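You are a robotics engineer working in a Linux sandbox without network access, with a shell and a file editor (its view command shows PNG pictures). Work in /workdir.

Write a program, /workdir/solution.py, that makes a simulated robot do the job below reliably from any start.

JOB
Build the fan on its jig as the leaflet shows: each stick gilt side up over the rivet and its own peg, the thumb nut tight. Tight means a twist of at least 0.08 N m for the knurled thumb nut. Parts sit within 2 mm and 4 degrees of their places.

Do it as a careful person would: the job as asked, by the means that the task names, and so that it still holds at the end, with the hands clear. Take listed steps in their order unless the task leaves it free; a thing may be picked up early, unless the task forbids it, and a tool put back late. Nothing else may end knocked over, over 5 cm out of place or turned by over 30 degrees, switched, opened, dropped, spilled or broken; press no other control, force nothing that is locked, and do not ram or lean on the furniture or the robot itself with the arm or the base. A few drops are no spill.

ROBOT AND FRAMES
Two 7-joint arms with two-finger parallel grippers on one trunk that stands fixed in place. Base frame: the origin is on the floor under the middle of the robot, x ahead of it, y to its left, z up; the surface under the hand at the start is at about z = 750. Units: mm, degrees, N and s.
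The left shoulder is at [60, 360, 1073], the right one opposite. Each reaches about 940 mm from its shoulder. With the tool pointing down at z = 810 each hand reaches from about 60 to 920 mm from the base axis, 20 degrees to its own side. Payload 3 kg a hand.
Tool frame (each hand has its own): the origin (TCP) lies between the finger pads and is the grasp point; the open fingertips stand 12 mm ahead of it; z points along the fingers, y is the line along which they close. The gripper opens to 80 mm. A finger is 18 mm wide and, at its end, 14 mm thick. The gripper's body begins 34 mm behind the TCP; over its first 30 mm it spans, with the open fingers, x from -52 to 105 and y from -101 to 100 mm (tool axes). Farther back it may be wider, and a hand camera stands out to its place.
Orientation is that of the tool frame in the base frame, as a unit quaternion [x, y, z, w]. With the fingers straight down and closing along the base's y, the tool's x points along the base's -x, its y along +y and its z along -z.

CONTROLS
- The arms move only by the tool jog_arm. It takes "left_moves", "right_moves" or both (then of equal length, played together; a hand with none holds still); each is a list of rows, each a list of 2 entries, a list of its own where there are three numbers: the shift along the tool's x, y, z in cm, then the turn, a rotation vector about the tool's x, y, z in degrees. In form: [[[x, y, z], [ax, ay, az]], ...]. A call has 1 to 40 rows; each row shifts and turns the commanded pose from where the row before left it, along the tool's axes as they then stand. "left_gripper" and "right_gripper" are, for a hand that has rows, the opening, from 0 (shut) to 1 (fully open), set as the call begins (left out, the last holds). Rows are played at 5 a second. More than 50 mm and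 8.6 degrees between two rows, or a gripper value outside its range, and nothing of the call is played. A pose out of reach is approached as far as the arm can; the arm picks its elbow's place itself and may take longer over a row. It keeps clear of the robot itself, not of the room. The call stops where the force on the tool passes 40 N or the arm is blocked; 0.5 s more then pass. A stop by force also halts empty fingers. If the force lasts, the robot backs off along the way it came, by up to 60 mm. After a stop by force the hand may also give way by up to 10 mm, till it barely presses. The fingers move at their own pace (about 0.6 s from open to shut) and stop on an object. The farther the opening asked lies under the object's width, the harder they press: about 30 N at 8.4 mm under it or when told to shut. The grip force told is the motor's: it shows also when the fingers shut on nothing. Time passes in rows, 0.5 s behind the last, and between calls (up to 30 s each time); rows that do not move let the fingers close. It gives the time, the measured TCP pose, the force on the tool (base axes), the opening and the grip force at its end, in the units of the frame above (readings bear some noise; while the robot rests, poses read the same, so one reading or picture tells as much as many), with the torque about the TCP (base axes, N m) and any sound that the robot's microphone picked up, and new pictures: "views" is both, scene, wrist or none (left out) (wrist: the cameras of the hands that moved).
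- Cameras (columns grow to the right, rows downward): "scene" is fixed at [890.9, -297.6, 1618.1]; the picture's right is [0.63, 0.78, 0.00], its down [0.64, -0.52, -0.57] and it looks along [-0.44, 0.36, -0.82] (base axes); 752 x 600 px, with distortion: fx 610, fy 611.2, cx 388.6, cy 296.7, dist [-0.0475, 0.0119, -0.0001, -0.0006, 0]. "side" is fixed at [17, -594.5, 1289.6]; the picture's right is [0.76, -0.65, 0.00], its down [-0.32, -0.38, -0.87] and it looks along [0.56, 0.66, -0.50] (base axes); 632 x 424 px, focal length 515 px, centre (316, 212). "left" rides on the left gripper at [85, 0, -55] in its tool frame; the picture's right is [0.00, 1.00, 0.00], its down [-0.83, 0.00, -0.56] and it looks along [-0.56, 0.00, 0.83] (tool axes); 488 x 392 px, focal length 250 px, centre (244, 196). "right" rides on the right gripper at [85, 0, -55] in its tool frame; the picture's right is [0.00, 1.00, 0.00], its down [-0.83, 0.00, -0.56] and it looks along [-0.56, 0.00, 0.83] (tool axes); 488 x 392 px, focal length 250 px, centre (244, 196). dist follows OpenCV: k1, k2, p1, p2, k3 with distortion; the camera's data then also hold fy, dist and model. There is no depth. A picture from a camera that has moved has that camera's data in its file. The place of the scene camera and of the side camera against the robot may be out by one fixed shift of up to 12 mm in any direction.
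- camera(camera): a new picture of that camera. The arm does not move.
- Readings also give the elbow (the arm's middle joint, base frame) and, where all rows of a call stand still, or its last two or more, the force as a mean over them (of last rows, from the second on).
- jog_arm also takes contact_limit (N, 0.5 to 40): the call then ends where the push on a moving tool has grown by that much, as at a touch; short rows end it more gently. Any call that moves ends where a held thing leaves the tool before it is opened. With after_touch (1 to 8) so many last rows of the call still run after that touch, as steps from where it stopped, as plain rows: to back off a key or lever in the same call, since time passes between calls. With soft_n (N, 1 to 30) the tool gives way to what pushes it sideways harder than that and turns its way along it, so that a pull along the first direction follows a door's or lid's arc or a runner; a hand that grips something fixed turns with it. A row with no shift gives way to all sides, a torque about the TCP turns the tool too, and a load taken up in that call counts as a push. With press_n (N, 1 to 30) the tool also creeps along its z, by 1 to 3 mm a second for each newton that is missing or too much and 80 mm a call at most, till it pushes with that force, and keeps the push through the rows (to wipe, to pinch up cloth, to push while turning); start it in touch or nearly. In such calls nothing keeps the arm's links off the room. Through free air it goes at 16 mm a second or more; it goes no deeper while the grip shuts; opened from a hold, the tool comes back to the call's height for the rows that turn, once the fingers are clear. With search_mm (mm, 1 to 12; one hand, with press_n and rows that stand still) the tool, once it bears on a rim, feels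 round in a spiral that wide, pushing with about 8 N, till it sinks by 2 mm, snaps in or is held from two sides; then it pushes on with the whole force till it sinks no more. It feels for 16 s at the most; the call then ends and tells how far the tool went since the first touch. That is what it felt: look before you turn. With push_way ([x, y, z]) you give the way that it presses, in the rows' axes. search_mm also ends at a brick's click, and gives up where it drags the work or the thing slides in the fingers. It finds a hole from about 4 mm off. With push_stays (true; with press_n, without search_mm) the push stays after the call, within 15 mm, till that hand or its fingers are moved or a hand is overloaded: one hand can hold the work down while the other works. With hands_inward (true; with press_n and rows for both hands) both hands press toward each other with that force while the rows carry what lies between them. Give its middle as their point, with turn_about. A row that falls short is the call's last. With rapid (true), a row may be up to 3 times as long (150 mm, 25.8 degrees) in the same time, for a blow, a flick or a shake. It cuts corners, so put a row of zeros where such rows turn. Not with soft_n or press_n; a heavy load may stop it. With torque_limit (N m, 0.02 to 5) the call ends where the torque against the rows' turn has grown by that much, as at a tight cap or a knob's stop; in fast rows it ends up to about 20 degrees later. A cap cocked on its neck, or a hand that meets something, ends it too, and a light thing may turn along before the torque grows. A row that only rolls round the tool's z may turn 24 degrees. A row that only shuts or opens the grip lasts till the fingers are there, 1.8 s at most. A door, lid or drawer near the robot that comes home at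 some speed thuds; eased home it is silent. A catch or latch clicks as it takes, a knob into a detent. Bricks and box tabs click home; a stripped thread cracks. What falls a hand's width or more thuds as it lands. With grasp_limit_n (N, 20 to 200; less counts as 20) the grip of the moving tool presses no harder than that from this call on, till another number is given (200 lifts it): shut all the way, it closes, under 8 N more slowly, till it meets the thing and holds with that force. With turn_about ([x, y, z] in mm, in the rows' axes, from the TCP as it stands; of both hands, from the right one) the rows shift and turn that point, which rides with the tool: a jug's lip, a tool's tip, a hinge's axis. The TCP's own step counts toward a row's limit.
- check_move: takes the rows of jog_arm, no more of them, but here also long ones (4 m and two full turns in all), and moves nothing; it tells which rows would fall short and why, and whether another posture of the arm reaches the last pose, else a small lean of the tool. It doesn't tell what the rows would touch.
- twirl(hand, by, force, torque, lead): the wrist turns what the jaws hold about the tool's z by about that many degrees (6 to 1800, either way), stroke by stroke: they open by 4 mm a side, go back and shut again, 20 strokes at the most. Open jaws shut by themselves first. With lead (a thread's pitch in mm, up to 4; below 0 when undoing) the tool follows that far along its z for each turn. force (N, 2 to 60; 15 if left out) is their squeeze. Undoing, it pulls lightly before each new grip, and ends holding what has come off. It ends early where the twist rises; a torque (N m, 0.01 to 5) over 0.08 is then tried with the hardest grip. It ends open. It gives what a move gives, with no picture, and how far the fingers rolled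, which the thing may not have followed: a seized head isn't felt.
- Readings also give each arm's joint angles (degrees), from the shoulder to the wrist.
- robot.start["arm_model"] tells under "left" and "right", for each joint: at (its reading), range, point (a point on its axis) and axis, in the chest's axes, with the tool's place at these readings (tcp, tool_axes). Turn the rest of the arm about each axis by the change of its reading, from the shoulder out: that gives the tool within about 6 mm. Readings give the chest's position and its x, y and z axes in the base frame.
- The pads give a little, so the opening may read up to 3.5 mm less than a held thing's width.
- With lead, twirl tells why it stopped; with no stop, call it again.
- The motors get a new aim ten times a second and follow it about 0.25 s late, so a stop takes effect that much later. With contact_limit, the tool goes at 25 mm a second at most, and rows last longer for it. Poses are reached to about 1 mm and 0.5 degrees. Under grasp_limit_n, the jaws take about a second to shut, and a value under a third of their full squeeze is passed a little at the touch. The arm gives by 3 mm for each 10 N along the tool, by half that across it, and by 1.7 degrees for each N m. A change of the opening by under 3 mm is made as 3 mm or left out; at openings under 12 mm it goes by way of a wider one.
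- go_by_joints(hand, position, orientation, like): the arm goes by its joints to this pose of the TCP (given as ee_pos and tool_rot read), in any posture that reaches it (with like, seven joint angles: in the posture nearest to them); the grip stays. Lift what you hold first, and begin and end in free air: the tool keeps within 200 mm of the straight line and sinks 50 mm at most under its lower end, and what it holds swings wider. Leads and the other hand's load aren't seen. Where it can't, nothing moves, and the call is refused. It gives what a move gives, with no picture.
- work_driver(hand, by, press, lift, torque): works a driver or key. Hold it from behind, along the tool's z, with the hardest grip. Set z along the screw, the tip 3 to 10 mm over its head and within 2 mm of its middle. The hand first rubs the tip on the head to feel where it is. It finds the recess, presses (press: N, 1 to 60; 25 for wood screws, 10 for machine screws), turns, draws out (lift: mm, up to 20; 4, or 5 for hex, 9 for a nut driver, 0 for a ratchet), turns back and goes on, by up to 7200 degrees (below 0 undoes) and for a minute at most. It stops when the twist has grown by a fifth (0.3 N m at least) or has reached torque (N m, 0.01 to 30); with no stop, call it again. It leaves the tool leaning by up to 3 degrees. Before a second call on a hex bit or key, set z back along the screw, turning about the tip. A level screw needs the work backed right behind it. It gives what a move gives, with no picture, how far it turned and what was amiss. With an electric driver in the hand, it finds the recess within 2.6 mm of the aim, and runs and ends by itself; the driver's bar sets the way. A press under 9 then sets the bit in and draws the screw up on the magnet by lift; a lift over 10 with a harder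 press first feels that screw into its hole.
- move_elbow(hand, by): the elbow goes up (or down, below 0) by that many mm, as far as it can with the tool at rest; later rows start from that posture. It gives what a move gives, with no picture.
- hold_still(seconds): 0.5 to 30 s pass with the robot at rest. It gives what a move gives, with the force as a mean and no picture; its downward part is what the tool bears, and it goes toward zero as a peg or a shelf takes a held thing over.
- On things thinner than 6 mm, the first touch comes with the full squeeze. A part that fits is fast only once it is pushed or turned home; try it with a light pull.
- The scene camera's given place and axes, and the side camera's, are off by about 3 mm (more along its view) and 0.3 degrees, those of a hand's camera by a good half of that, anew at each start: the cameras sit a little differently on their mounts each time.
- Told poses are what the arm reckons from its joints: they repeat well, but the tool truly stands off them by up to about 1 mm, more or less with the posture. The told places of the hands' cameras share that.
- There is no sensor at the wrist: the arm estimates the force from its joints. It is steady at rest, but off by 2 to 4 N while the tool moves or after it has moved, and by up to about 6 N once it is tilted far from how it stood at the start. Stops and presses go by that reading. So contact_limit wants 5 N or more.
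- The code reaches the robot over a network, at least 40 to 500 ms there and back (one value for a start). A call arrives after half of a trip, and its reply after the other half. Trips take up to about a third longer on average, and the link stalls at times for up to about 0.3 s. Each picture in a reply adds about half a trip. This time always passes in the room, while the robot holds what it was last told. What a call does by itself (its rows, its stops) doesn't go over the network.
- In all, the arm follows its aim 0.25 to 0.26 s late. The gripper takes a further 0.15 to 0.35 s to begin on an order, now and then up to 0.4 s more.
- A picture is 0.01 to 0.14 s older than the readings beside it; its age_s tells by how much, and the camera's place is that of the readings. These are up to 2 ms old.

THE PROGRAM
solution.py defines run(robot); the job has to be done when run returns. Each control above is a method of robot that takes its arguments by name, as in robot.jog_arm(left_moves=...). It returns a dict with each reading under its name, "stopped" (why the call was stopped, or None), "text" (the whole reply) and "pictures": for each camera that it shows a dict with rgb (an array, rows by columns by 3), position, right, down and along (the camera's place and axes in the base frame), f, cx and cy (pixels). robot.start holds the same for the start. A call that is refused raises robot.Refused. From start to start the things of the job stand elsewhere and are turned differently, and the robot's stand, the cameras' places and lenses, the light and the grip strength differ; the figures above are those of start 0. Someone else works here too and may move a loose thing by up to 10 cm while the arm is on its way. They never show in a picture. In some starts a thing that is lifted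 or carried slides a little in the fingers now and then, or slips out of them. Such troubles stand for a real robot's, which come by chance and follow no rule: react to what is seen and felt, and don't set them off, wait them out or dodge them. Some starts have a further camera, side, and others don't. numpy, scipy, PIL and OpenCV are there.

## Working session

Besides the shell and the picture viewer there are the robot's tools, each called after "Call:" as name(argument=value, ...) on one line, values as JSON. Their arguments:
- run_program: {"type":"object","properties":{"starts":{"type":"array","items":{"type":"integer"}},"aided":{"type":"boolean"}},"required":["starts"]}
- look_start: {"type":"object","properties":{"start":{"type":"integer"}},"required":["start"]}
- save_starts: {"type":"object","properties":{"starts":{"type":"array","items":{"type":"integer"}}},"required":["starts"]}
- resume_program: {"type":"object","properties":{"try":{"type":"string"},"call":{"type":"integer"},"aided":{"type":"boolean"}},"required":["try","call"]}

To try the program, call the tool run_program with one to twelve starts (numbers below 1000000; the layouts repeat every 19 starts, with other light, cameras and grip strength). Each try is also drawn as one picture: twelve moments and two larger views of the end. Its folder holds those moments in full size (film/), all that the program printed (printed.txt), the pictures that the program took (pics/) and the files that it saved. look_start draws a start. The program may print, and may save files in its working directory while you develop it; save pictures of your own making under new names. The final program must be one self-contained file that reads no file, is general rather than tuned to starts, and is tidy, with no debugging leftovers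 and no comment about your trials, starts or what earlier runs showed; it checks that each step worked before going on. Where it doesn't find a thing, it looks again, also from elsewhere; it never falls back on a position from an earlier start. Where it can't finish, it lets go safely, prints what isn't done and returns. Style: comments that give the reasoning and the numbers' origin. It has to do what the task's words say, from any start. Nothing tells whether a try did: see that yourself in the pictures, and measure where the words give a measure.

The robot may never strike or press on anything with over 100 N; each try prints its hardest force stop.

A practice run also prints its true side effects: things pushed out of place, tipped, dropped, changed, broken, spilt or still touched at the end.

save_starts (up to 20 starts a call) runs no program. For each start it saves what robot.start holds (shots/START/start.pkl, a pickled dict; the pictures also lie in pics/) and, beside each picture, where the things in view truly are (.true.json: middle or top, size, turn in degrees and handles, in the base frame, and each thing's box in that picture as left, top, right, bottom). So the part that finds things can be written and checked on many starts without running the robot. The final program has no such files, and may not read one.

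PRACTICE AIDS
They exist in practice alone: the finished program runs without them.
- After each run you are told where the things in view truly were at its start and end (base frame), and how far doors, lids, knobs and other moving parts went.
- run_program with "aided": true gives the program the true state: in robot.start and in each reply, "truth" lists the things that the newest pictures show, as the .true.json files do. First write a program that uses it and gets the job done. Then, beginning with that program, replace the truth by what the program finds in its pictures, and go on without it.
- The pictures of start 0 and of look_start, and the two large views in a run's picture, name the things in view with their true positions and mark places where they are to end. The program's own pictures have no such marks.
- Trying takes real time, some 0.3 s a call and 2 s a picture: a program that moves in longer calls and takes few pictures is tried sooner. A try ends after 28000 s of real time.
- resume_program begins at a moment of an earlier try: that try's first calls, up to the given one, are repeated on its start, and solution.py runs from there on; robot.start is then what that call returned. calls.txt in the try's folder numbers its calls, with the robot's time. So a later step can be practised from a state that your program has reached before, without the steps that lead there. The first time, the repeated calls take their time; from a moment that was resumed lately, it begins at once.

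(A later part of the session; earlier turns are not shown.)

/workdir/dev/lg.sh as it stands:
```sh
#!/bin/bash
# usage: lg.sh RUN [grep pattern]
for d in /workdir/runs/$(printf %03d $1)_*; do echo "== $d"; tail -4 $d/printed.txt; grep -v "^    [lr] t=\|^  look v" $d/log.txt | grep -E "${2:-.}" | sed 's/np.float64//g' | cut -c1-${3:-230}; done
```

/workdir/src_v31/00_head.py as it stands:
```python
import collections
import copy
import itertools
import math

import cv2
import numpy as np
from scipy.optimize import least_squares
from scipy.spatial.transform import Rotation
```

Call:
run_program(starts=[45,54], aided=true)

```text
start 45: the program ran to its end; ended at 1028 s after 654 calls; force stops 0; side effects: none; picture: runs/035_start45/film.png
truly, at the start (base frame, mm): fan jig middle [493.0, 50.0, 780.0], turned -90.0 degrees; fan rivet middle [293.0, 375.0, 775.0], turned -58.0 degrees; fan guard stick middle [373.0, 347.0, 770.0], turned 90.0 degrees; red fan stick middle [538.0, -246.0, 770.0], turned -90.0 degrees; orange fan stick middle [503.0, 347.0, 770.0], turned 90.0 degrees; yellow fan stick middle [343.0, -246.0, 770.0], turned -90.0 degrees; green fan stick middle [603.0, -246.0, 770.0], turned -90.0 degrees; teal fan stick middle [438.0, 347.0, 770.0], turned 90.0 degrees; blue fan stick middle [408.0, -246.0, 770.0], turned -90.0 degrees; purple fan stick middle [568.0, 347.0, 770.0], turned 90.0 degrees; fan guard stick middle [473.0, -246.0, 770.0], turned -90.0 degrees; knurled thumb nut middle [278.0, 57.0, 757.0], turned -111.0 degrees; fan leaflet middle [788.0, 52.0, 883.0], turned -89.0 degrees; fan kit board middle [468.0, 50.0, 759.0], turned -90.0 degrees
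truly, at the end (base frame, mm): fan jig middle [493.0, 50.0, 780.0], turned -90.0 degrees; fan rivet middle [413.0, 50.0, 789.0], turned -89.0 degrees; fan guard stick middle [456.0, 158.0, 774.0], turned 59.0 degrees; red fan stick middle [538.0, -246.0, 770.0], turned -90.0 degrees; orange fan stick middle [503.0, 347.0, 770.0], turned 90.0 degrees; yellow fan stick middle [343.0, -246.0, 770.0], turned -90.0 degrees; green fan stick middle [603.0, -246.0, 770.0], turned -90.0 degrees; teal fan stick middle [438.0, 347.0, 770.0], turned 90.0 degrees; blue fan stick middle [408.0, -246.0, 770.0], turned -90.0 degrees; purple fan stick middle [568.0, 347.0, 770.0], turned 90.0 degrees; fan guard stick middle [473.0, -246.0, 770.0], turned -90.0 degrees; knurled thumb nut middle [278.0, 57.0, 757.0], turned -111.0 degrees; label roll middle [270.0, 820.0, 925.0], turned 90.0 degrees
Looking again: dev drop
Looking again: the rivet is not to be seen
Looking again: the left hand was stopped in row 9 (left hand): the held thing left the tool; the commanded pose is now the measured one
Looking again: the right hand has lost what it held
Looking again: dev drop
Looking again: there is no way to take the guard stick
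Looking again: there is no way to take the guard stick
Looking again: there is no way to take the guard stick
Looking again: there is no way to take the guard stick
Looking again: there is no way to take the guard stick
Looking again: there is no way to take the guard stick
Looking again: there is no way to take the guard stick
Not done: the guard stick, the red stick, the orange stick, the yellow stick, the green stick, the teal stick, the blue stick, the purple stick, the guard stick, the thumb nut

start 54: the program ran to its end; ended at 3099 s after 1416 calls; force stops 5, the hardest at 40 N; side effects: none; picture: runs/035_start54/film.png
truly, at the start (base frame, mm): fan jig middle [461.0, -12.0, 780.0], turned 0.0 degrees; fan rivet middle [350.0, 168.0, 775.0], turned 152.0 degrees; fan guard stick middle [373.0, 347.0, 770.0], turned 90.0 degrees; red fan stick middle [538.0, -246.0, 770.0], turned -90.0 degrees; orange fan stick middle [503.0, 347.0, 770.0], turned 90.0 degrees; yellow fan stick middle [343.0, -246.0, 770.0], turned -90.0 degrees; green fan stick middle [603.0, -246.0, 770.0], turned -90.0 degrees; teal fan stick middle [438.0, 347.0, 770.0], turned 90.0 degrees; blue fan stick middle [408.0, -246.0, 770.0], turned -90.0 degrees; purple fan stick middle [568.0, 347.0, 770.0], turned 90.0 degrees; fan guard stick middle [473.0, -246.0, 770.0], turned -90.0 degrees; knurled thumb nut middle [307.0, 163.0, 766.0], turned -23.0 degrees; fan leaflet middle [783.0, 91.0, 883.0], turned -85.0 degrees; fan kit board middle [468.0, 50.0, 759.0], turned -90.0 degrees
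truly, at the end (base frame, mm): fan jig middle [461.0, -12.0, 780.0], turned 0.0 degrees; fan rivet middle [461.0, -92.0, 789.0], turned 180.0 degrees; fan guard stick middle [416.0, 118.0, 770.0], turned -41.0 degrees; red fan stick middle [407.0, -31.0, 781.0], turned 132.0 degrees; orange fan stick middle [423.0, -20.0, 783.0], turned 118.0 degrees; yellow fan stick middle [441.0, -13.0, 785.0], turned 104.0 degrees; green fan stick middle [462.0, -11.0, 787.0], turned 90.0 degrees; teal fan stick middle [481.0, -13.0, 789.0], turned 76.0 degrees; blue fan stick middle [499.0, -20.0, 791.0], turned 62.0 degrees; purple fan stick middle [533.0, -31.0, 786.0], turned 51.0 degrees; fan guard stick middle [394.0, -46.0, 779.0], turned 146.0 degrees; knurled thumb nut middle [307.0, 163.0, 766.0], turned -23.0 degrees; label roll middle [270.0, 820.0, 925.0], turned 90.0 degrees
Looking again: dev drop
Looking again: dev drop
Looking again: dev drop
Looking again: the red stick is not where it was
Looking again: the red stick has slid in the fingers
Looking again: the red stick is not where it was
Looking again: the red stick has slid in the fingers
Looking again: dev drop
Looking again: no hand can get there
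Looking again: dev drop
Looking again: the stick does not lie in its place
Looking again: no yellow stick is to be seen within reach
Looking again: no yellow stick is to be seen within reach
Looking again: the fingers met something beside the yellow stick
Looking again: no yellow stick is to be seen within reach
Looking again: no yellow stick is to be seen within reach
Looking again: dev drop
Looking again: dev drop
Looking again: the teal stick is not where it was
Looking again: the teal stick is not where it was
Looking again: the fingers met something beside the teal stick
Looking again: the stick sits badly in the fingers
Looking again: dev drop
Looking again: the blue stick has slid in the fingers
Looking again: the blue stick has slid in the fingers
Looking again: dev drop
Looking again: no purple stick is to be seen within reach
Looking again: no purple stick is to be seen within reach
Looking again: no purple stick is to be seen within reach
Looking again: no purple stick is to be seen within reach
Looking again: no purple stick is to be seen within reach
Looking again: no purple stick is to be seen within reach
Looking again: no purple stick is to be seen within reach
Not done: the purple stick, the guard stick, the thumb nut
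```

```bash
cd /workdir; dev/lg.sh 35 'TRIAL |TROUBLE|PUT|PICK|DROP |HANDOVER|STICK|grasp|down|touch|home|seat|pressed' 130 | grep -v Looking | head -190
```

```text
== /workdir/runs/035_start45
Not done: the guard stick, the red stick, the orange stick, the yellow stick, the green stick, the teal stick, the blue stick, the purple stick, the guard stick, the thumb nut
PICK rivet left (292.90,375.16,789.06) yaw 140.00 tilt 160.00 (-40.00000000000003, array([-0., 20.,  0.])) 20.0
PUT rivet (316.47,149.32,789.67) yaw 30.00 tilt 160.15 (-150.0, array([-0.  , 19.85,  0.  ])) 18.592519628995944
DROP ('rivet', 0) 8 19
TROUBLE dev drop
TROUBLE the rivet is not to be seen
PICK rivet left (367.83,194.89,777.80) yaw 117.97 tilt 149.00 (-62.032342357842936, array([ -0., -31.,  -0.])) 10.887810488061348
PUT rivet (306.24,-44.36,773.49) yaw -30.00 tilt 130.00 (150.0, array([ 0., 50.,  0.])) 18.537031398991644
TROUBLE the left hand was stopped in row 9 (left hand): the held thing left the tool; the commanded pose is now the measured one
PICK rivet right (366.24,164.96,777.02) yaw -89.59 tilt 130.00 (90.41181390773158, array([-0., 50.,  0.])) 19.950338690913043
TROUBLE the right hand has lost what it held
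PICK rivet right (365.30,159.03,777.49) yaw -91.92 tilt 130.00 (88.07527110432034, array([-0., 50., -0.])) 20.0
PUT rivet (327.29,-56.55,773.93) yaw -30.00 tilt 149.00 (150.0, array([  0., -31.,   0.])) 18.547401216009007
PICK rivet right (317.39,-51.75,786.27) yaw -80.00 tilt 180.00 (100.0, array([0., 0., 0.])) 20.0
  touch 799.9
  home 799.8 [-0.62 -0.02 27.66] 759.3187561993968
  seat [ 0.47  0.06 -0.18] True
  pressed 0.10000000000002274
STICK guard left (374.89,265.00,772.26) yaw 90.98 tilt 0.53 0.99
  grasp [43.93 -0.02  8.3 ] 34.50542372881356 3.7
  down 0.03342461829743115
DROP ('guard', 0) 4 9
TROUBLE dev drop
STICK guard left (413.80,87.55,775.87) yaw 59.15 tilt 0.51 0.99
TROUBLE there is no way to take the guard stick
STICK guard left (413.74,87.50,775.72) yaw 59.13 tilt 0.46 1.0
TROUBLE there is no way to take the guard stick
STICK guard left (413.99,87.61,776.05) yaw 59.14 tilt 0.51 1.0
TROUBLE there is no way to take the guard stick
STICK guard left (413.98,87.63,775.57) yaw 59.16 tilt 0.41 1.0
TROUBLE there is no way to take the guard stick
STICK guard left (413.91,87.41,775.93) yaw 59.14 tilt 0.46 0.99
TROUBLE there is no way to take the guard stick
STICK guard left (413.79,87.73,775.71) yaw 59.16 tilt 0.48 0.99
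TROUBLE there is no way to take the guard stick
STICK guard left (413.86,87.65,775.68) yaw 59.16 tilt 0.38 1.0
TROUBLE there is no way to take the guard stick
== /workdir/runs/035_start54
Not done: the purple stick, the guard stick, the thumb nut
PICK rivet left (349.22,168.06,786.51) yaw 100.00 tilt 180.00 (-80.00000000000003, array([0., 0., 0.])) 20.0
DROP ('rivet', 0) 2 11
TROUBLE dev drop
PICK rivet left (358.47,165.28,786.42) yaw 100.00 tilt 180.00 (-80.00000000000003, array([0., 0., 0.])) 20.0
  touch 800.0
  home 799.9 [-0.07  0.01 27.57] 759.4665010954949
  seat [ 0.78  0.6  -0.05] True
  pressed 0.0
STICK guard left (373.08,264.69,772.07) yaw 89.97 tilt 0.31 0.98
  grasp [43.96  0.02  8.3 ] 34.50542372881356 3.7
  down -0.14741574125730494
DROP ('guard', 0) 19 43
TROUBLE dev drop
STICK guard left (473.06,-164.22,772.26) yaw -90.00 tilt 0.33 1.0
  grasp [43.95  0.01  8.3 ] 34.50542372881356 3.7
  down -0.21028899469581575
TRIAL 0 0 41 (15, 15) [ 0.85 -0.33 -2.19] slip [-0.05  0.26  0.04]
STICK red left (538.49,-164.42,771.84) yaw -90.06 tilt 0.32 1.0
  grasp [43.96  0.03  8.3 ] 34.50542372881356 3.7
  down 0.1446563884533134
DROP ('red', 1) 3 22
TROUBLE dev drop
STICK red left (527.91,-144.75,771.46) yaw -109.11 tilt 0.19 0.99
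TROUBLE the red stick is not where it was
STICK red left (528.17,-144.95,771.91) yaw -109.14 tilt 0.25 1.0
  grasp [43.96 -0.01  9.  ] 34.50542372881356 3.002189132891499
  down 0.5899777824305374
TROUBLE the red stick has slid in the fingers
PUTBACK red (377.46,264.54,770.69) yaw 89.98 tilt 0.00 15.125005975251838
STICK red left (528.94,-145.67,771.38) yaw -109.53 tilt 0.19 1.0
TROUBLE the red stick is not where it was
STICK red left (529.17,-145.48,771.92) yaw -109.52 tilt 0.24 0.99
  grasp [43.96 -0.    9.13] 34.50542372881356 2.8717559473873964
  down 0.6323564411259213
TROUBLE the red stick has slid in the fingers
PUTBACK red (377.51,264.59,770.94) yaw 89.97 tilt 0.01 14.75349494032119
STICK red left (530.30,-145.82,771.81) yaw -109.63 tilt 0.25 1.0
  grasp [43.97  0.03  9.35] 34.50542372881356 2.653622046706869
  down 0.5935818556032473
TRIAL 1 0 92 (15, 15) [ 1.16  0.3  -2.85] slip [ 0.1   0.02 -0.05]
STICK orange left (502.97,264.97,771.99) yaw 89.96 tilt 0.39 1.0
  grasp [43.94  0.01  8.3 ] 34.50542372881356 3.7
  down 0.40726857759386803
DROP ('orange', 2) 6 46
TROUBLE dev drop
STICK orange left (467.61,233.32,771.08) yaw 59.97 tilt 1.04 1.0
  grasp [44.11 -0.13  9.21] 34.50542372881356 2.7845397046929294
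  down 0.2821909673045866
TRIAL 2 0 105 (15, 15) [1.19 0.53 5.97] slip [ 0.   12.22 -0.04]
HANDOVER
TROUBLE no hand can get there
STICK yellow left (343.29,-164.85,771.52) yaw -90.05 tilt 0.34 1.0
  grasp [43.97  0.04  8.3 ] 34.50542372881356 3.7
  down 0.4376152806803475
DROP ('yellow', 3) 8 25
TROUBLE dev drop
STICK yellow right (425.98,-126.92,774.96) yaw -148.60 tilt 3.80 1.0
  grasp [43.95 -0.56  9.71] 34.50542372881356 2.2764347456711223
  down -1.3398144979361177
TRIAL 3 0 126 (15, 15) [-0.36 -0.17 -1.91] slip [ 0.02  0.18 -0.15]
TROUBLE the stick does not lie in its place
TROUBLE no yellow stick is to be seen within reach
TROUBLE no yellow stick is to be seen within reach
STICK yellow right (460.05,-93.67,781.80) yaw 103.35 tilt 17.16 0.72
  grasp [37.68 -3.4  19.36] 22.704745762711866 -7.8772572917732075
  down 0.344852881930251
TROUBLE the fingers met something beside the yellow stick
TROUBLE no yellow stick is to be seen within reach
TROUBLE no yellow stick is to be seen within reach
STICK green left (603.20,-164.55,771.69) yaw -90.04 tilt 0.28 1.0
  grasp [ 43.96 -10.02   8.28] 44.50542372881356 3.7
  down 1.0096206855781702
DROP ('green', 4) 9 28
TROUBLE dev drop
STICK green right (471.80,-133.18,781.01) yaw -37.07 tilt 9.94 0.98
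  grasp [38.    0.    8.34] 22.704745762711866 3.663318961511732
  down 0.6421828631205244
TRIAL 4 0 199 (15, 15) [ 0.87 -0.07 -2.04] slip [-0.19  0.06  0.03]
STICK teal left (438.16,264.99,772.16) yaw 89.96 tilt 0.39 1.0
  grasp [43.94  0.01  8.3 ] 34.50542372881356 3.7
  down 0.23345590092969815
DROP ('teal', 5) 8 12
TROUBLE dev drop
STICK teal right (487.80,-9.11,778.05) yaw 87.09 tilt 25.80 0.51
TROUBLE the teal stick is not where it was
STICK teal right (478.82,-4.08,780.63) yaw 82.18 tilt 2.34 0.63
TROUBLE the teal stick is not where it was
STICK teal right (476.87,-8.83,787.09) yaw 82.07 tilt 27.07 0.73
  grasp [17.54  1.62 11.6 ] 23.36915254237288 -0.007874716298306161
  down 8.244384291975848
TROUBLE the fingers met something beside the teal stick
STICK teal right (477.22,-5.14,808.08) yaw 81.04 tilt 25.53 1.0
  grasp [28.  -0.   8.3] 35.03694915254238 3.7
  down 0.5068186228444347
TROUBLE the stick sits badly in the fingers
PUTBACK teal (592.23,-165.70,770.78) yaw -90.05 tilt 0.02 95.63689769659351
STICK teal left (592.10,-165.61,771.91) yaw -90.39 tilt 0.25 1.0
  grasp [43.96  0.    8.3 ] 34.50542372881356 3.7
  down -0.018506733288518262
TRIAL 5 0 256 (15, 15) [ 0.87  0.68 -2.85] slip [ 0.05  0.02 -0.  ]
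STICK blue left (412.31,-163.38,771.76) yaw -111.26 tilt 0.37 1.0
  grasp [43.97  0.05  9.29] 34.50542372881356 2.7130564710696037
  down 0.08473792368738486
DROP ('blue', 6) 3 26
TROUBLE dev drop
STICK blue left (409.81,-144.05,771.61) yaw -95.31 tilt 0.41 1.0
  grasp [43.96  0.06  9.26] 34.50542372881356 2.735802988150522
  down 0.5904415389306905
TROUBLE the blue stick has slid in the fingers
PUTBACK blue (507.46,264.37,770.71) yaw 90.01 tilt 0.01 15.107997221190715
STICK blue left (411.72,-145.07,771.84) yaw -95.68 tilt 0.42 1.0
  grasp [43.96  0.06  9.18] 34.50542372881356 2.8191447871541415
  down 0.5590578489686777
TROUBLE the blue stick has slid in the fingers
PUTBACK blue (507.42,264.48,770.72) yaw 90.01 tilt 0.02 15.21736273193801
STICK blue left (413.57,-146.93,771.48) yaw -95.71 tilt 0.44 0.98
  grasp [43.97  0.06  9.46] 34.50542372881356 2.542429696572822
  down 0.5201078134188037
TRIAL 6 0 289 (15, 15) [-0.52 -0.67 -3.09] slip [-0.18 -0.03  0.09]
STICK purple left (567.99,265.23,771.73) yaw 89.94 tilt 0.34 1.0
  grasp [43.96  0.02  8.3 ] 34.50542372881356 3.7
  down 0.4030232952293318
DROP ('purple', 7) 10 12
TROUBLE dev drop
TROUBLE no purple stick is to be seen within reach
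TROUBLE no purple stick is to be seen within reach
TROUBLE no purple stick is to be seen within reach
TROUBLE no purple stick is to be seen within reach
TROUBLE no purple stick is to be seen within reach
TROUBLE no purple stick is to be seen within reach
TROUBLE no purple stick is to be seen within reach
```

```bash
cd /workdir && ls && wc -l src/*.py dev/*.py && cat src/00_head.py src/10_geometry.py src/20_view.py
```

```text
__pycache__
dev
pics
runs
shots
solution.py
src
src_v31
start0
    12 src/00_head.py
    88 src/10_geometry.py
   265 src/20_view.py
   132 src/30_parts.py
   242 src/35_search.py
   154 src/40_hand.py
   141 src/45_room.py
   724 src/50_job.py
    81 dev/cal.py
    16 dev/draw.py
    16 dev/e1.py
    35 dev/e2.py
    22 dev/e3.py
    11 dev/e4.py
    20 dev/e5.py
    11 dev/e6.py
    11 dev/ed.py
    17 dev/jigfit.py
    55 dev/lib0.py
    17 dev/mont.py
     5 dev/num.py
    12 dev/s1.py
    14 dev/s2.py
    24 dev/util.py
    35 dev/wrap.py
    64 dev/x1.py
    34 dev/x2.py
    31 dev/x3.py
     2 dev/x4.py
    38 dev/x5.py
    28 dev/x6.py
    14 dev/x7.py
    25 dev/x8.py
    22 dev/x9.py
    84 dev/xc.py
    19 dev/xdrop.py
    18 dev/xnut.py
  2539 total
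import collections
import contextlib
import copy
import itertools
import math
import re

import cv2
import numpy as np
from scipy.optimize import least_squares
from scipy.spatial.transform import Rotation

# ----------------------------------------------------------------------------------------------
# Poses
# ----------------------------------------------------------------------------------------------

UP = np.array([0.0, 0.0, 1.0])
DOWN = np.diag([-1.0, 1.0, -1.0])  # fingers down, the hand's camera looking towards +x


def turn(x=0.0, y=0.0, z=0.0):
    """Rotation matrix of a rotation vector in degrees."""
    return Rotation.from_rotvec([x, y, z], degrees=True).as_matrix()


def rotation_vector(rot):
    return Rotation.from_matrix(rot).as_rotvec(degrees=True)


def wrap(angle, period=360.0):
    return (angle + period / 2) % period - period / 2


def unit(vector):
    return vector / np.maximum(np.linalg.norm(vector, axis=-1, keepdims=True), 1e-9)


def bearing(vector):
    return math.degrees(math.atan2(vector[1], vector[0]))


def angle_between(a, b):
    return math.degrees(math.acos(np.clip(unit(a) @ unit(b), -1, 1)))


class Pose:
    """Place and orientation of one frame in another."""

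    def __init__(self, pos=(0, 0, 0), rot=None):
        self.pos = np.array(pos, float)
        self.rot = np.eye(3) if rot is None else np.array(rot, float)

    def __matmul__(self, inner):
        return Pose(self.apply(inner.pos), self.rot @ inner.rot)

    def apply(self, points):
        return np.asarray(points, float) @ self.rot.T + self.pos

    def inverse(self):
        return Pose(-self.pos @ self.rot, self.rot.T)

    def shifted(self, by):
        return Pose(self.pos + by, self.rot)

    def raised(self, by):
        return self.shifted(by * UP)

    def gap(self, other):
        """Distance (mm) and angle (degrees) to another pose."""
        return (np.linalg.norm(self.pos - other.pos),
                np.linalg.norm(rotation_vector(self.rot.T @ other.rot)))

    def near(self, others, mm, degrees):
        return any(np.linalg.norm(self.pos - other.pos) < mm and self.gap(other)[1] < degrees for other in others)

    @property
    def yaw(self):
        return bearing(self.rot[:, 0])

    @property
    def tilt(self):
        return angle_between(self.rot[:, 2], UP)


def level(pos, yaw=0.0):
    return Pose(pos, turn(z=yaw))


def facing(heading, lean=0.0):
    """Tool orientation whose camera looks along `heading`; a lean above 0 lowers the camera."""
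    return turn(z=heading) @ turn(y=-lean) @ DOWN


def heading_and_swing(rot):
    """Splits a tool orientation into its heading and the tilt (a rotation vector) that is left."""
    quat = Rotation.from_matrix(rot @ DOWN).as_quat()
    heading = wrap(2 * math.degrees(math.atan2(quat[2], quat[3])))
    return heading, rotation_vector(turn(z=-heading) @ rot @ DOWN)


# ----------------------------------------------------------------------------------------------
# Pictures of the hand cameras, and fitting a known outline to the edges in them
# ----------------------------------------------------------------------------------------------

CAMERA_PLACE = np.array([85.0, 0.0, -55.0])  # nominal, tool frame
CAMERA_LEAN = 34.24                          # its view against the fingers, degrees
CAMERA_AXES = turn(y=-CAMERA_LEAN) @ turn(z=90)


class View:
    """A picture with the camera's place, which is reckoned from the tool's place and the mount."""

    def __init__(self, picture, tool_pos, mount, opening):
        self.rgb = np.asarray(picture["rgb"], np.float32)
        self.focal = picture["f"]
        self.centre = np.array([picture["cx"], picture["cy"]], float)
        axes = np.column_stack([picture["right"], picture["down"], picture["along"]])
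        axes = Rotation.from_matrix(axes).as_matrix()
        # The camera's axes come with one more digit than the tool's quaternion.
        self.tool = Pose(tool_pos, axes @ CAMERA_AXES.T)
        self.camera = Pose(self.tool.apply(mount), axes)
        self.opening = opening
        self.free = self._free_pixels()
        # Log ratios of red and of blue to green. Most of any picture is grey, so taking off the
        # median takes off the camera's colour cast.
        light = np.log(cv2.GaussianBlur(self.rgb, (0, 0), 0.8) + 8)
        tint = light[..., ::2] - light[..., 1:2]
        self.tint = tint - np.median(tint[self.free > 0], axis=0)

    def _free_pixels(self):
        """Mask of what the fingers leave to be seen: each is a pad and a slanting shank."""
        free = np.zeros(self.rgb.shape[:2], np.uint8)
        free[3:-3, 3:-3] = 1
        for side in (1, -1):
            for ends in (((10, -2, 14), (-7, -2, 14)), ((-5, 7, 15), (-34, 12, 34))):
                corners = [(x, side * (self.opening / 2 + y), z)
                           for z, *across in ends for y in across for x in (-9, 10)]
                hull = cv2.convexHull(np.rint(self.project(self.tool.apply(corners))).astype(np.int32))
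                cv2.fillConvexPoly(free, hull, 0)
        return free

    def project(self, points):
        local = (np.asarray(points, float) - self.camera.pos) @ self.camera.rot
        return self.centre + self.focal * local[..., :2] / np.maximum(local[..., 2:], 1.0)

    def on_plane(self, pixel, z):
        """The point at height z that is seen at this pixel."""
        ray = self.camera.rot @ np.append((np.asarray(pixel) - self.centre) / self.focal, 1.0)
        return self.camera.pos + ray * (z - self.camera.pos[2]) / ray[2]

    def shows(self, pixels):
        return sample(self.free, pixels, cv2.INTER_NEAREST) > 0


def sample(image, pixels, interpolation=cv2.INTER_LINEAR):
    """Values of an image at an array of (column, row) places; zero outside."""
    pixels = np.asarray(pixels, np.float32)
    if not pixels.size:
        return np.zeros(pixels.shape[:-1] + image.shape[2:])
    values = cv2.remap(image, pixels.reshape(-1, *pixels.shape[-2:]), None, interpolation)
    return values.reshape(pixels.shape[:-1] + image.shape[2:])


# An outline is an array with one row for each edge point: its place, the direction of the edge,
# the direction in which the background lies, and how the picture's red changes that way
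# (+1 rises, -1 falls, 0: any change of colour will do).

def edge_points(places, along, outward, change):
    places = np.asarray(places, float)
    return np.column_stack([places, np.broadcast_to(along, places.shape),
                            np.broadcast_to(outward, places.shape), np.full(len(places), change)])


def line_edge(a, b, step, change=0, trim=1.0, outward=None):
    """Straight edge; unless told otherwise the background is on its right, seen from above."""
    a, b = np.asarray(a, float), np.asarray(b, float)
    length, along = np.linalg.norm(b - a), unit(b - a)
    count = max(1, round((length - 2 * trim) / step))
    offsets = trim + (np.arange(count) + 0.5) / count * (length - 2 * trim)
    outward = np.cross(along, UP) if outward is None else outward
    return edge_points(a + offsets[:, None] * along, along, outward, change)


def polygon_edge(corners, z, step, change=0, trim=1.0):
    return np.vstack([line_edge((*a, z), (*b, z), step, change, trim)
                      for a, b in zip(corners, np.roll(corners, -1, axis=0))])


def arc_edge(centre, radius, count, change=0, start=0.0, end=360.0):
    """Level arc; a radius below 0 makes it the rim of a hole."""
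    angles = np.radians(start + (np.arange(count) + 0.5) / count * (end - start))
    radial = np.column_stack([np.cos(angles), np.sin(angles), np.zeros(count)])
    return edge_points(np.asarray(centre) + abs(radius) * radial, np.cross(UP, radial),
                       np.sign(radius) * radial, change)


def square(half):
    return np.array([(-half, -half), (half, -half), (half, half), (-half, half)])


def placed(edges, pose):
    return np.column_stack([pose.apply(edges[:, :3]), edges[:, 3:6] @ pose.rot.T,
                            edges[:, 6:9] @ pose.rot.T, edges[:, 9]])


def faces_eye(edges, eye):
    return np.sum((eye - edges[:, :3]) * edges[:, 6:9], axis=1) > 0


def slab_silhouette(edges, eye, thickness):
    """Where a slab's side is in view, its lower edge is what stands out against the background."""
    edges = edges.copy()
    edges[faces_eye(edges, eye), 2] -= thickness
    return edges


def lathe(profile, sides=24):
    """Corners of a turned body with this (radius, height) profile."""
    angles = np.radians(np.arange(sides) * 360 / sides)
    return np.array([(r * math.cos(a), r * math.sin(a), z) for r, z in profile for a in angles])


def silhouette(bodies, eye, step=1.0, creases=()):
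    """Outline of convex bodies (arrays of corners) that are joined into one thing.

    `creases` are further edges of the first body, kept where no other body stands before them.
    """
    sight = unit(np.vstack(bodies).mean(axis=0) - eye)
    across = unit(np.cross(sight, np.eye(3)[np.argmin(np.abs(sight))]))
    axes = np.column_stack([across, np.cross(sight, across), sight])

    def flat(points):
        local = (points - eye) @ axes
        return (100 * local[:, :2] / local[:, 2:]).astype(np.float32)

    rings = [body[cv2.convexHull(flat(body), returnPoints=False)[:, 0]] for body in bodies]
    parts = []
    for ring in rings:
        legs = np.roll(ring, -1, axis=0) - ring
        lengths = np.linalg.norm(np.cross(legs, sight), axis=1)  # as they are seen
        starts = np.cumsum(lengths) - lengths
        run = np.arange(step / 2, lengths.sum(), step)
        leg = np.searchsorted(starts, run) - 1
        along = unit(legs[leg])
        places = ring[leg] + legs[leg] * ((run - starts[leg]) / lengths[leg])[:, None]
        edges = edge_points(places, along, unit(np.cross(along, places - eye)), 0)
        if ring is rings[0]:
            edges = np.vstack([edges, *creases])
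        for other in rings:
            if other is not ring:
                hull = flat(other)
                edges = edges[[cv2.pointPolygonTest(hull, tuple(map(float, point)), True) < -0.3
                               for point in flat(edges[:, :3])]]
        parts.append(edges)
    return np.vstack(parts)


def in_picture(edges, pose, view):
    """Pixels of the edge points and the unit normals there, pointing to the background."""
    pixels = view.project(pose.apply(edges[:, :3]))
    along, outward = (view.project(pose.apply(edges[:, :3] + 0.05 * edges[:, k:k + 3])) - pixels
                      for k in (3, 6))
    normals = unit(along)[:, ::-1] * [1, -1]
    return pixels, normals * np.where(np.sum(normals * outward, axis=1) < 0, -1, 1)[:, None]


def find_edges(image, pixels, normals, change, reach):
    """Looks along each normal for the clearest step near by.

    Gives its offset in pixels (NaN for none) and its contrast, above 0 where the outside is brighter.
    """
    offsets = np.arange(-reach - 1.5, reach + 1.6, 0.5)
    line = pixels[:, None] + offsets[None, :, None] * normals[:, None]
    sideways = (normals[:, ::-1] * [1, -1])[:, None]
    profile = sum(sample(image, line + k * sideways, cv2.INTER_CUBIC) for k in (-1, 0, 1)) / 3
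    slope = (profile[:, 4:] + profile[:, 3:-1] - profile[:, 1:-3] - profile[:, :-4]) / 3
    offsets = offsets[2:-2]
    strength = np.where(change[:, None] == 0, np.linalg.norm(slope, axis=2),
                        change[:, None] * slope[..., 0])
    before, here, after = strength[:, :-2], strength[:, 1:-1], strength[:, 2:]
    peaks = (here >= before) & (here > after) & (here > 3.0)  # the grain gives slopes of up to 2
    # The root keeps a bright edge next door from outbidding a faint one in the right place.
    merit = peaks * np.sqrt(np.abs(here)) * np.exp(-0.5 * (offsets[1:-1] / reach) ** 2)
    rows, best = np.arange(len(pixels)), np.argmax(merit, axis=1)
    a, b, c = before[rows, best], here[rows, best], after[rows, best]
    fine = offsets[1:-1][best] + 0.25 * (a - c) / np.minimum(a - 2 * b + c, -1e-6)
    inside, outside = (profile[rows, best + k].mean(axis=1) + 10 for k in (0, 6))
    return np.where(peaks[rows, best], fine, np.nan), (outside - inside) / (outside + inside)


def fit_outline(outline, guess, views, spread, reaches=(8, 5, 3, 2, 1.5), start=None):
    """Moves a thing's pose till its outline lies on the edges in the views.

    `outline(eye)` gives the edges seen from a place in the thing's frame. `spread` says how far the
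    guess may be off along and about each of the thing's axes (mm, degrees), so that whatever the
    pictures leave open stays as guessed. Returns the pose and the share of its edge points that
    have an edge within a pixel.
    """
    def posed(x):
        return guess @ Pose(x[:3], turn(*x[3:6]))

    def misses(x):
        # x[6] is the swelling of bright shapes that blur brings, in pixels.
        pose = posed(x)
        return np.concatenate([np.sum((view.project(pose.apply(edges[:, :3])) - found) * normals, axis=1)
                               - x[6] * contrast for view, edges, found, normals, contrast in matches])

    def cost(x):
        scaled = misses(x) / scale
        return np.append(np.sign(scaled) * np.sqrt(np.log1p(scaled ** 2)), x / np.append(spread, 0.5))

    x = np.zeros(7)
    if start is not None:
        offset = guess.inverse() @ start
        x[:6] = np.append(offset.pos, rotation_vector(offset.rot))
    for reach in reaches:
        pose, matches, expected = posed(x), [], 0
        for view in views:
            edges = outline(pose.inverse().apply(view.camera.pos))
            pixels, normals = in_picture(edges, pose, view)
            shown = view.shows(pixels + 2 * normals) & view.shows(pixels - 2 * normals)
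            offsets, contrast = find_edges(view.rgb, pixels, normals, edges[:, 9], reach)
            good = shown & np.isfinite(offsets)
            found = pixels + offsets[:, None] * normals
            matches.append((view, edges[good], found[good], normals[good], contrast[good]))
            expected += shown.sum()
        if sum(len(match[1]) for match in matches) < 12:
            return pose, 0.0
        scale = max(0.5, reach / 3)
        x = least_squares(cost, x, x_scale=np.append(np.minimum(spread, 1.0), 0.2), max_nfev=12).x
    return posed(x), np.sum(np.abs(misses(x)) < 1.0) / expected


def pad_outline(opening):
    """Edges of the two black pads in the tool frame: their ends, and where they meet the finger.

    Measured in pictures from cameras that had been calibrated against the jig.
    """
    parts = []
    for side in (1, -1):
        def at(x, y, z):
            return x, side * (opening / 2 + y), z
        parts.append(line_edge(at(9, 9.2, 8), at(9, 9.3, -4), 0.7, 1, 0, (0, side, 0)))
        parts.append(line_edge(at(9, 7.5, 9.2), at(9, 0, 9.05), 0.7, 1, 0, (0, 0, 1)))
        parts.append(line_edge(at(7, 8.15, -5.7), at(-6, 8.15, -5.7), 1.5, 1, 0, (0, side, 0)))
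    return np.vstack(parts)


def camera_mount(views):
    """Where the camera sits on the tool, from where it sees the pads; None if they don't show.

    The mount is some 2 mm off its nominal place, more than the sticks' holes allow.
    """
    best, best_share = None, 0.5
    for view in views:
        bare = copy.copy(view)
        bare.free = np.ones_like(view.free)
        edges = pad_outline(view.opening)
        pads, share = fit_outline(lambda eye: edges, view.tool, [bare], (2, 2, 2, 0.02, 0.02, 0.15),
                                  (12, 8, 5, 3, 2, 1.5))
        if share > best_share:
            best, best_share = view.tool.inverse().apply(view.camera.pos - pads.pos + view.tool.pos), share
    return best
```

```bash
cd /workdir && cat src/30_parts.py
```

```text
# ----------------------------------------------------------------------------------------------
# The kit. Sizes are in mm and were measured in close views of the hand cameras.
# ----------------------------------------------------------------------------------------------

# The leaflet's order, from the lowest peg to the highest.
ORDER = ("guard", "red", "orange", "yellow", "green", "teal", "blue", "purple", "guard")

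# Tint of each blade (see View.tint).
TINTS = {"guard": (0.19, -0.11), "red": (0.91, 0.01), "orange": (0.49, -0.41), "yellow": (0.11, -1.03),
         "green": (-0.64, -0.57), "teal": (-0.84, 0.12), "blue": (-0.34, 0.68), "purple": (0.2, 0.65)}

# Board: origin in the middle of the felt, x away from the robot. Two pairs of rails bear the sticks.
TABLE_Z, BOARD_THICKNESS = 750.5, 9.0
BOARD_HALF, FRAME_WIDTH, RAIL_TOP = np.array([180.0, 410.0]), 8.0, 10.0
RAILS = [np.array([(-150, y - 5), (160, y - 5), (160, y + 5), (-150, y + 5)], float)
         for y in (-360, -235, 235, 360)]

# Stick: origin in the pivot hole on the upper face, x towards the blade.
STICK_THICKNESS = 2.0
HOLE_RADIUS, NECK = 2.95, 55.0  # the blade begins at the neck
STICK_SIDE = np.array([(-12.0, 0.0), (-10.93, 4.02), (-8.0, 6.97), (-4.0, 8.05), (NECK, 7.07)]
                      + [(152 + 23 * math.sin(a), 23 * math.cos(a)) for a in np.radians(range(0, 91, 15))])
SLOT = np.array([(131.2, -2.45), (131.2, 2.45), (138.5, 2.45), (138.5, -2.45)])
DIAMONDS = ((70.45, 3.4, 2.75), (81.7, 4.65, 3.95), (95.0, 6.35, 5.35), (111.2, 8.25, 6.85))  # x, half sizes

# Jig: origin on the felt under the middle of the seat, x along the middle stick.
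PLATE = np.array([(-25, -35), (75, -165), (140, -150), (185, -70),
                  (185, 70), (140, 150), (75, 165), (-25, 35)], float)
PLATE_TOP, SEAT_FLOOR, SEAT_TOP = 12.0, 14.0, 17.0
SEAT_INNER, SEAT_OUTER = 7.5, 11.5  # half sides
PEG_CIRCLE, PEG_RADIUS, PIN_HEIGHT = 135.0, 6.0, 7.0

# Rivet: origin under its head, z along the shank. Nut: origin under its collar, z towards the dome.
HEAD_HALF, HEAD_HEIGHT, SHANK_RADIUS, RIVET_LENGTH = 7.0, 4.0, 2.45, 32.0
NUT_RADIUS, NUT_HEIGHT = 10.5, 14.0


def stick_place(index):
    """Where a stick belongs on the jig: the pegs are 14 degrees apart and rise by 2.1 mm each."""
    return level((0, 0, 18.0 + 2.1 * index + STICK_THICKNESS), (4 - index) * 14.0)


def peg_shoulder(index):
    return stick_place(index).apply((PEG_CIRCLE, 0, -STICK_THICKNESS))


def within_stick(points, margin=0.0):
    """Which points, given in a stick's frame, lie over or under it."""
    x = points[..., 0]
    return ((np.abs(points[..., 1]) < np.interp(x, *STICK_SIDE.T) + margin)
            & (x > STICK_SIDE[0, 0] - margin) & (x < STICK_SIDE[-1, 0] + margin))


def uncovered(edges, eye, sticks, margin=1.0):
    """The edge points that none of these sticks hides from the eye."""
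    for stick in sticks:
        points, origin = stick.inverse().apply(edges[:, :3]), stick.inverse().apply(eye)
        cut = points + (origin - points) * (points[:, 2:] / (points[:, 2:] - origin[2]))
        edges = edges[(points[:, 2] > -0.5) | ~within_stick(cut, margin)]
    return edges


STICK_CORNERS = np.vstack([STICK_SIDE * [1, -1], STICK_SIDE[-2:0:-1]])
STICK_RIMS = np.vstack([polygon_edge(STICK_CORNERS, 0, 2.5, trim=0.0), polygon_edge(SLOT, 0, 2.0),
                        arc_edge((0, 0, 0), -HOLE_RADIUS, 16)])
STICK_GILT = np.vstack([polygon_edge([(x - a, 0), (x, -b), (x + a, 0), (x, b)], 0, 1.5)
                        for x, a, b in DIAMONDS])


def stick_outline(eye):
    return np.vstack([slab_silhouette(STICK_RIMS, eye, STICK_THICKNESS), STICK_GILT])


def board_outline(eye):
    frame = polygon_edge(square(1.0)[::-1] * (BOARD_HALF - FRAME_WIDTH), 0, 20, trim=10)
    rim = polygon_edge(square(1.0) * BOARD_HALF, 0, 20, trim=10)
    rails = np.vstack([polygon_edge(rail, RAIL_TOP, 30) for rail in RAILS])
    return np.vstack([frame, slab_silhouette(rim, eye, BOARD_THICKNESS), rails])


JIG_TOPS = np.vstack([polygon_edge(square(SEAT_OUTER), SEAT_TOP, 1.5, -1),
                      polygon_edge(square(SEAT_INNER)[::-1], SEAT_TOP, 1.5, -1)]
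                     + [arc_edge(peg_shoulder(index), PEG_RADIUS, 14, -1) for index in range(len(ORDER))])
PLATE_RIM = polygon_edge(PLATE, PLATE_TOP, 6, 1, 3)


def jig_outline(eye, laid=(), held=()):
    """Seat, pegs, plate and the sticks laid on them, as far as other sticks leave them open to view.

    The sticks are given as poses in the jig's frame.
    """
    parts = [JIG_TOPS, slab_silhouette(PLATE_RIM, eye, PLATE_TOP)]
    parts += [placed(stick_outline(stick.inverse().apply(eye))[::2], stick) for stick in laid]
    return np.vstack([uncovered(edges, eye, [*laid[max(index - 1, 0):], *held])
                      for index, edges in enumerate(parts)])


RIVET_BODIES = (np.array([(x, y, z) for x, y in square(HEAD_HALF) for z in (0.0, HEAD_HEIGHT)]),
                lathe(((SHANK_RADIUS, HEAD_HEIGHT), (SHANK_RADIUS, 30.0), (1.6, RIVET_LENGTH))))
NUT_BODIES = (lathe(((7.0, 3.3), (10.7, 4.3), (10.7, 11.8), (9.6, 12.9), (5.0, NUT_HEIGHT))),
              lathe(((7.0, 0.0), (7.0, 3.3))))


def rivet_outline(eye):
    top = polygon_edge(square(HEAD_HALF - 0.1), HEAD_HEIGHT, 1.0)
    return silhouette(RIVET_BODIES, eye, creases=[top[faces_eye(top, eye) & (eye[2] > HEAD_HEIGHT)]])


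def nut_outline(eye):
    edges = silhouette(NUT_BODIES, eye)
    if eye[2] > -0.3 * np.linalg.norm(eye):
        return edges
    return np.vstack([edges, arc_edge((0, 0, 0), -2.5, 12), arc_edge((0, 0, 0), 7.0, 24)])


def shank_outline(eye, foot):
    """The part of the rivet's shank that stands above the height `foot`."""
    body = lathe(((SHANK_RADIUS, foot), (SHANK_RADIUS, 30.0), (1.5, RIVET_LENGTH)))
    edges = silhouette([body], eye, 0.5)
    return edges[edges[:, 2] > foot + 0.5]


# A small part: its convex bodies and outline, the point to hold it by when it isn't upright, the
# height of the TCP over its foot when it is, and the orientations that it can rest in.
Part = collections.namedtuple("Part", "name bodies outline middle grip_height rests")
RIVET = Part("rivet", RIVET_BODIES, rivet_outline, np.array([0, 0, 2.0]), 28.0,
             [turn(z=yaw) for yaw in range(0, 90, 15)]
             + [turn(z=yaw) @ turn(y=99) for yaw in range(0, 360, 10)])
NUT = Part("nut", NUT_BODIES, nut_outline, np.array([0, 0, 8.0]), 14.0,
           [np.eye(3), turn(y=180)] + [turn(z=yaw) @ turn(y=90) for yaw in range(0, 360, 15)])
```

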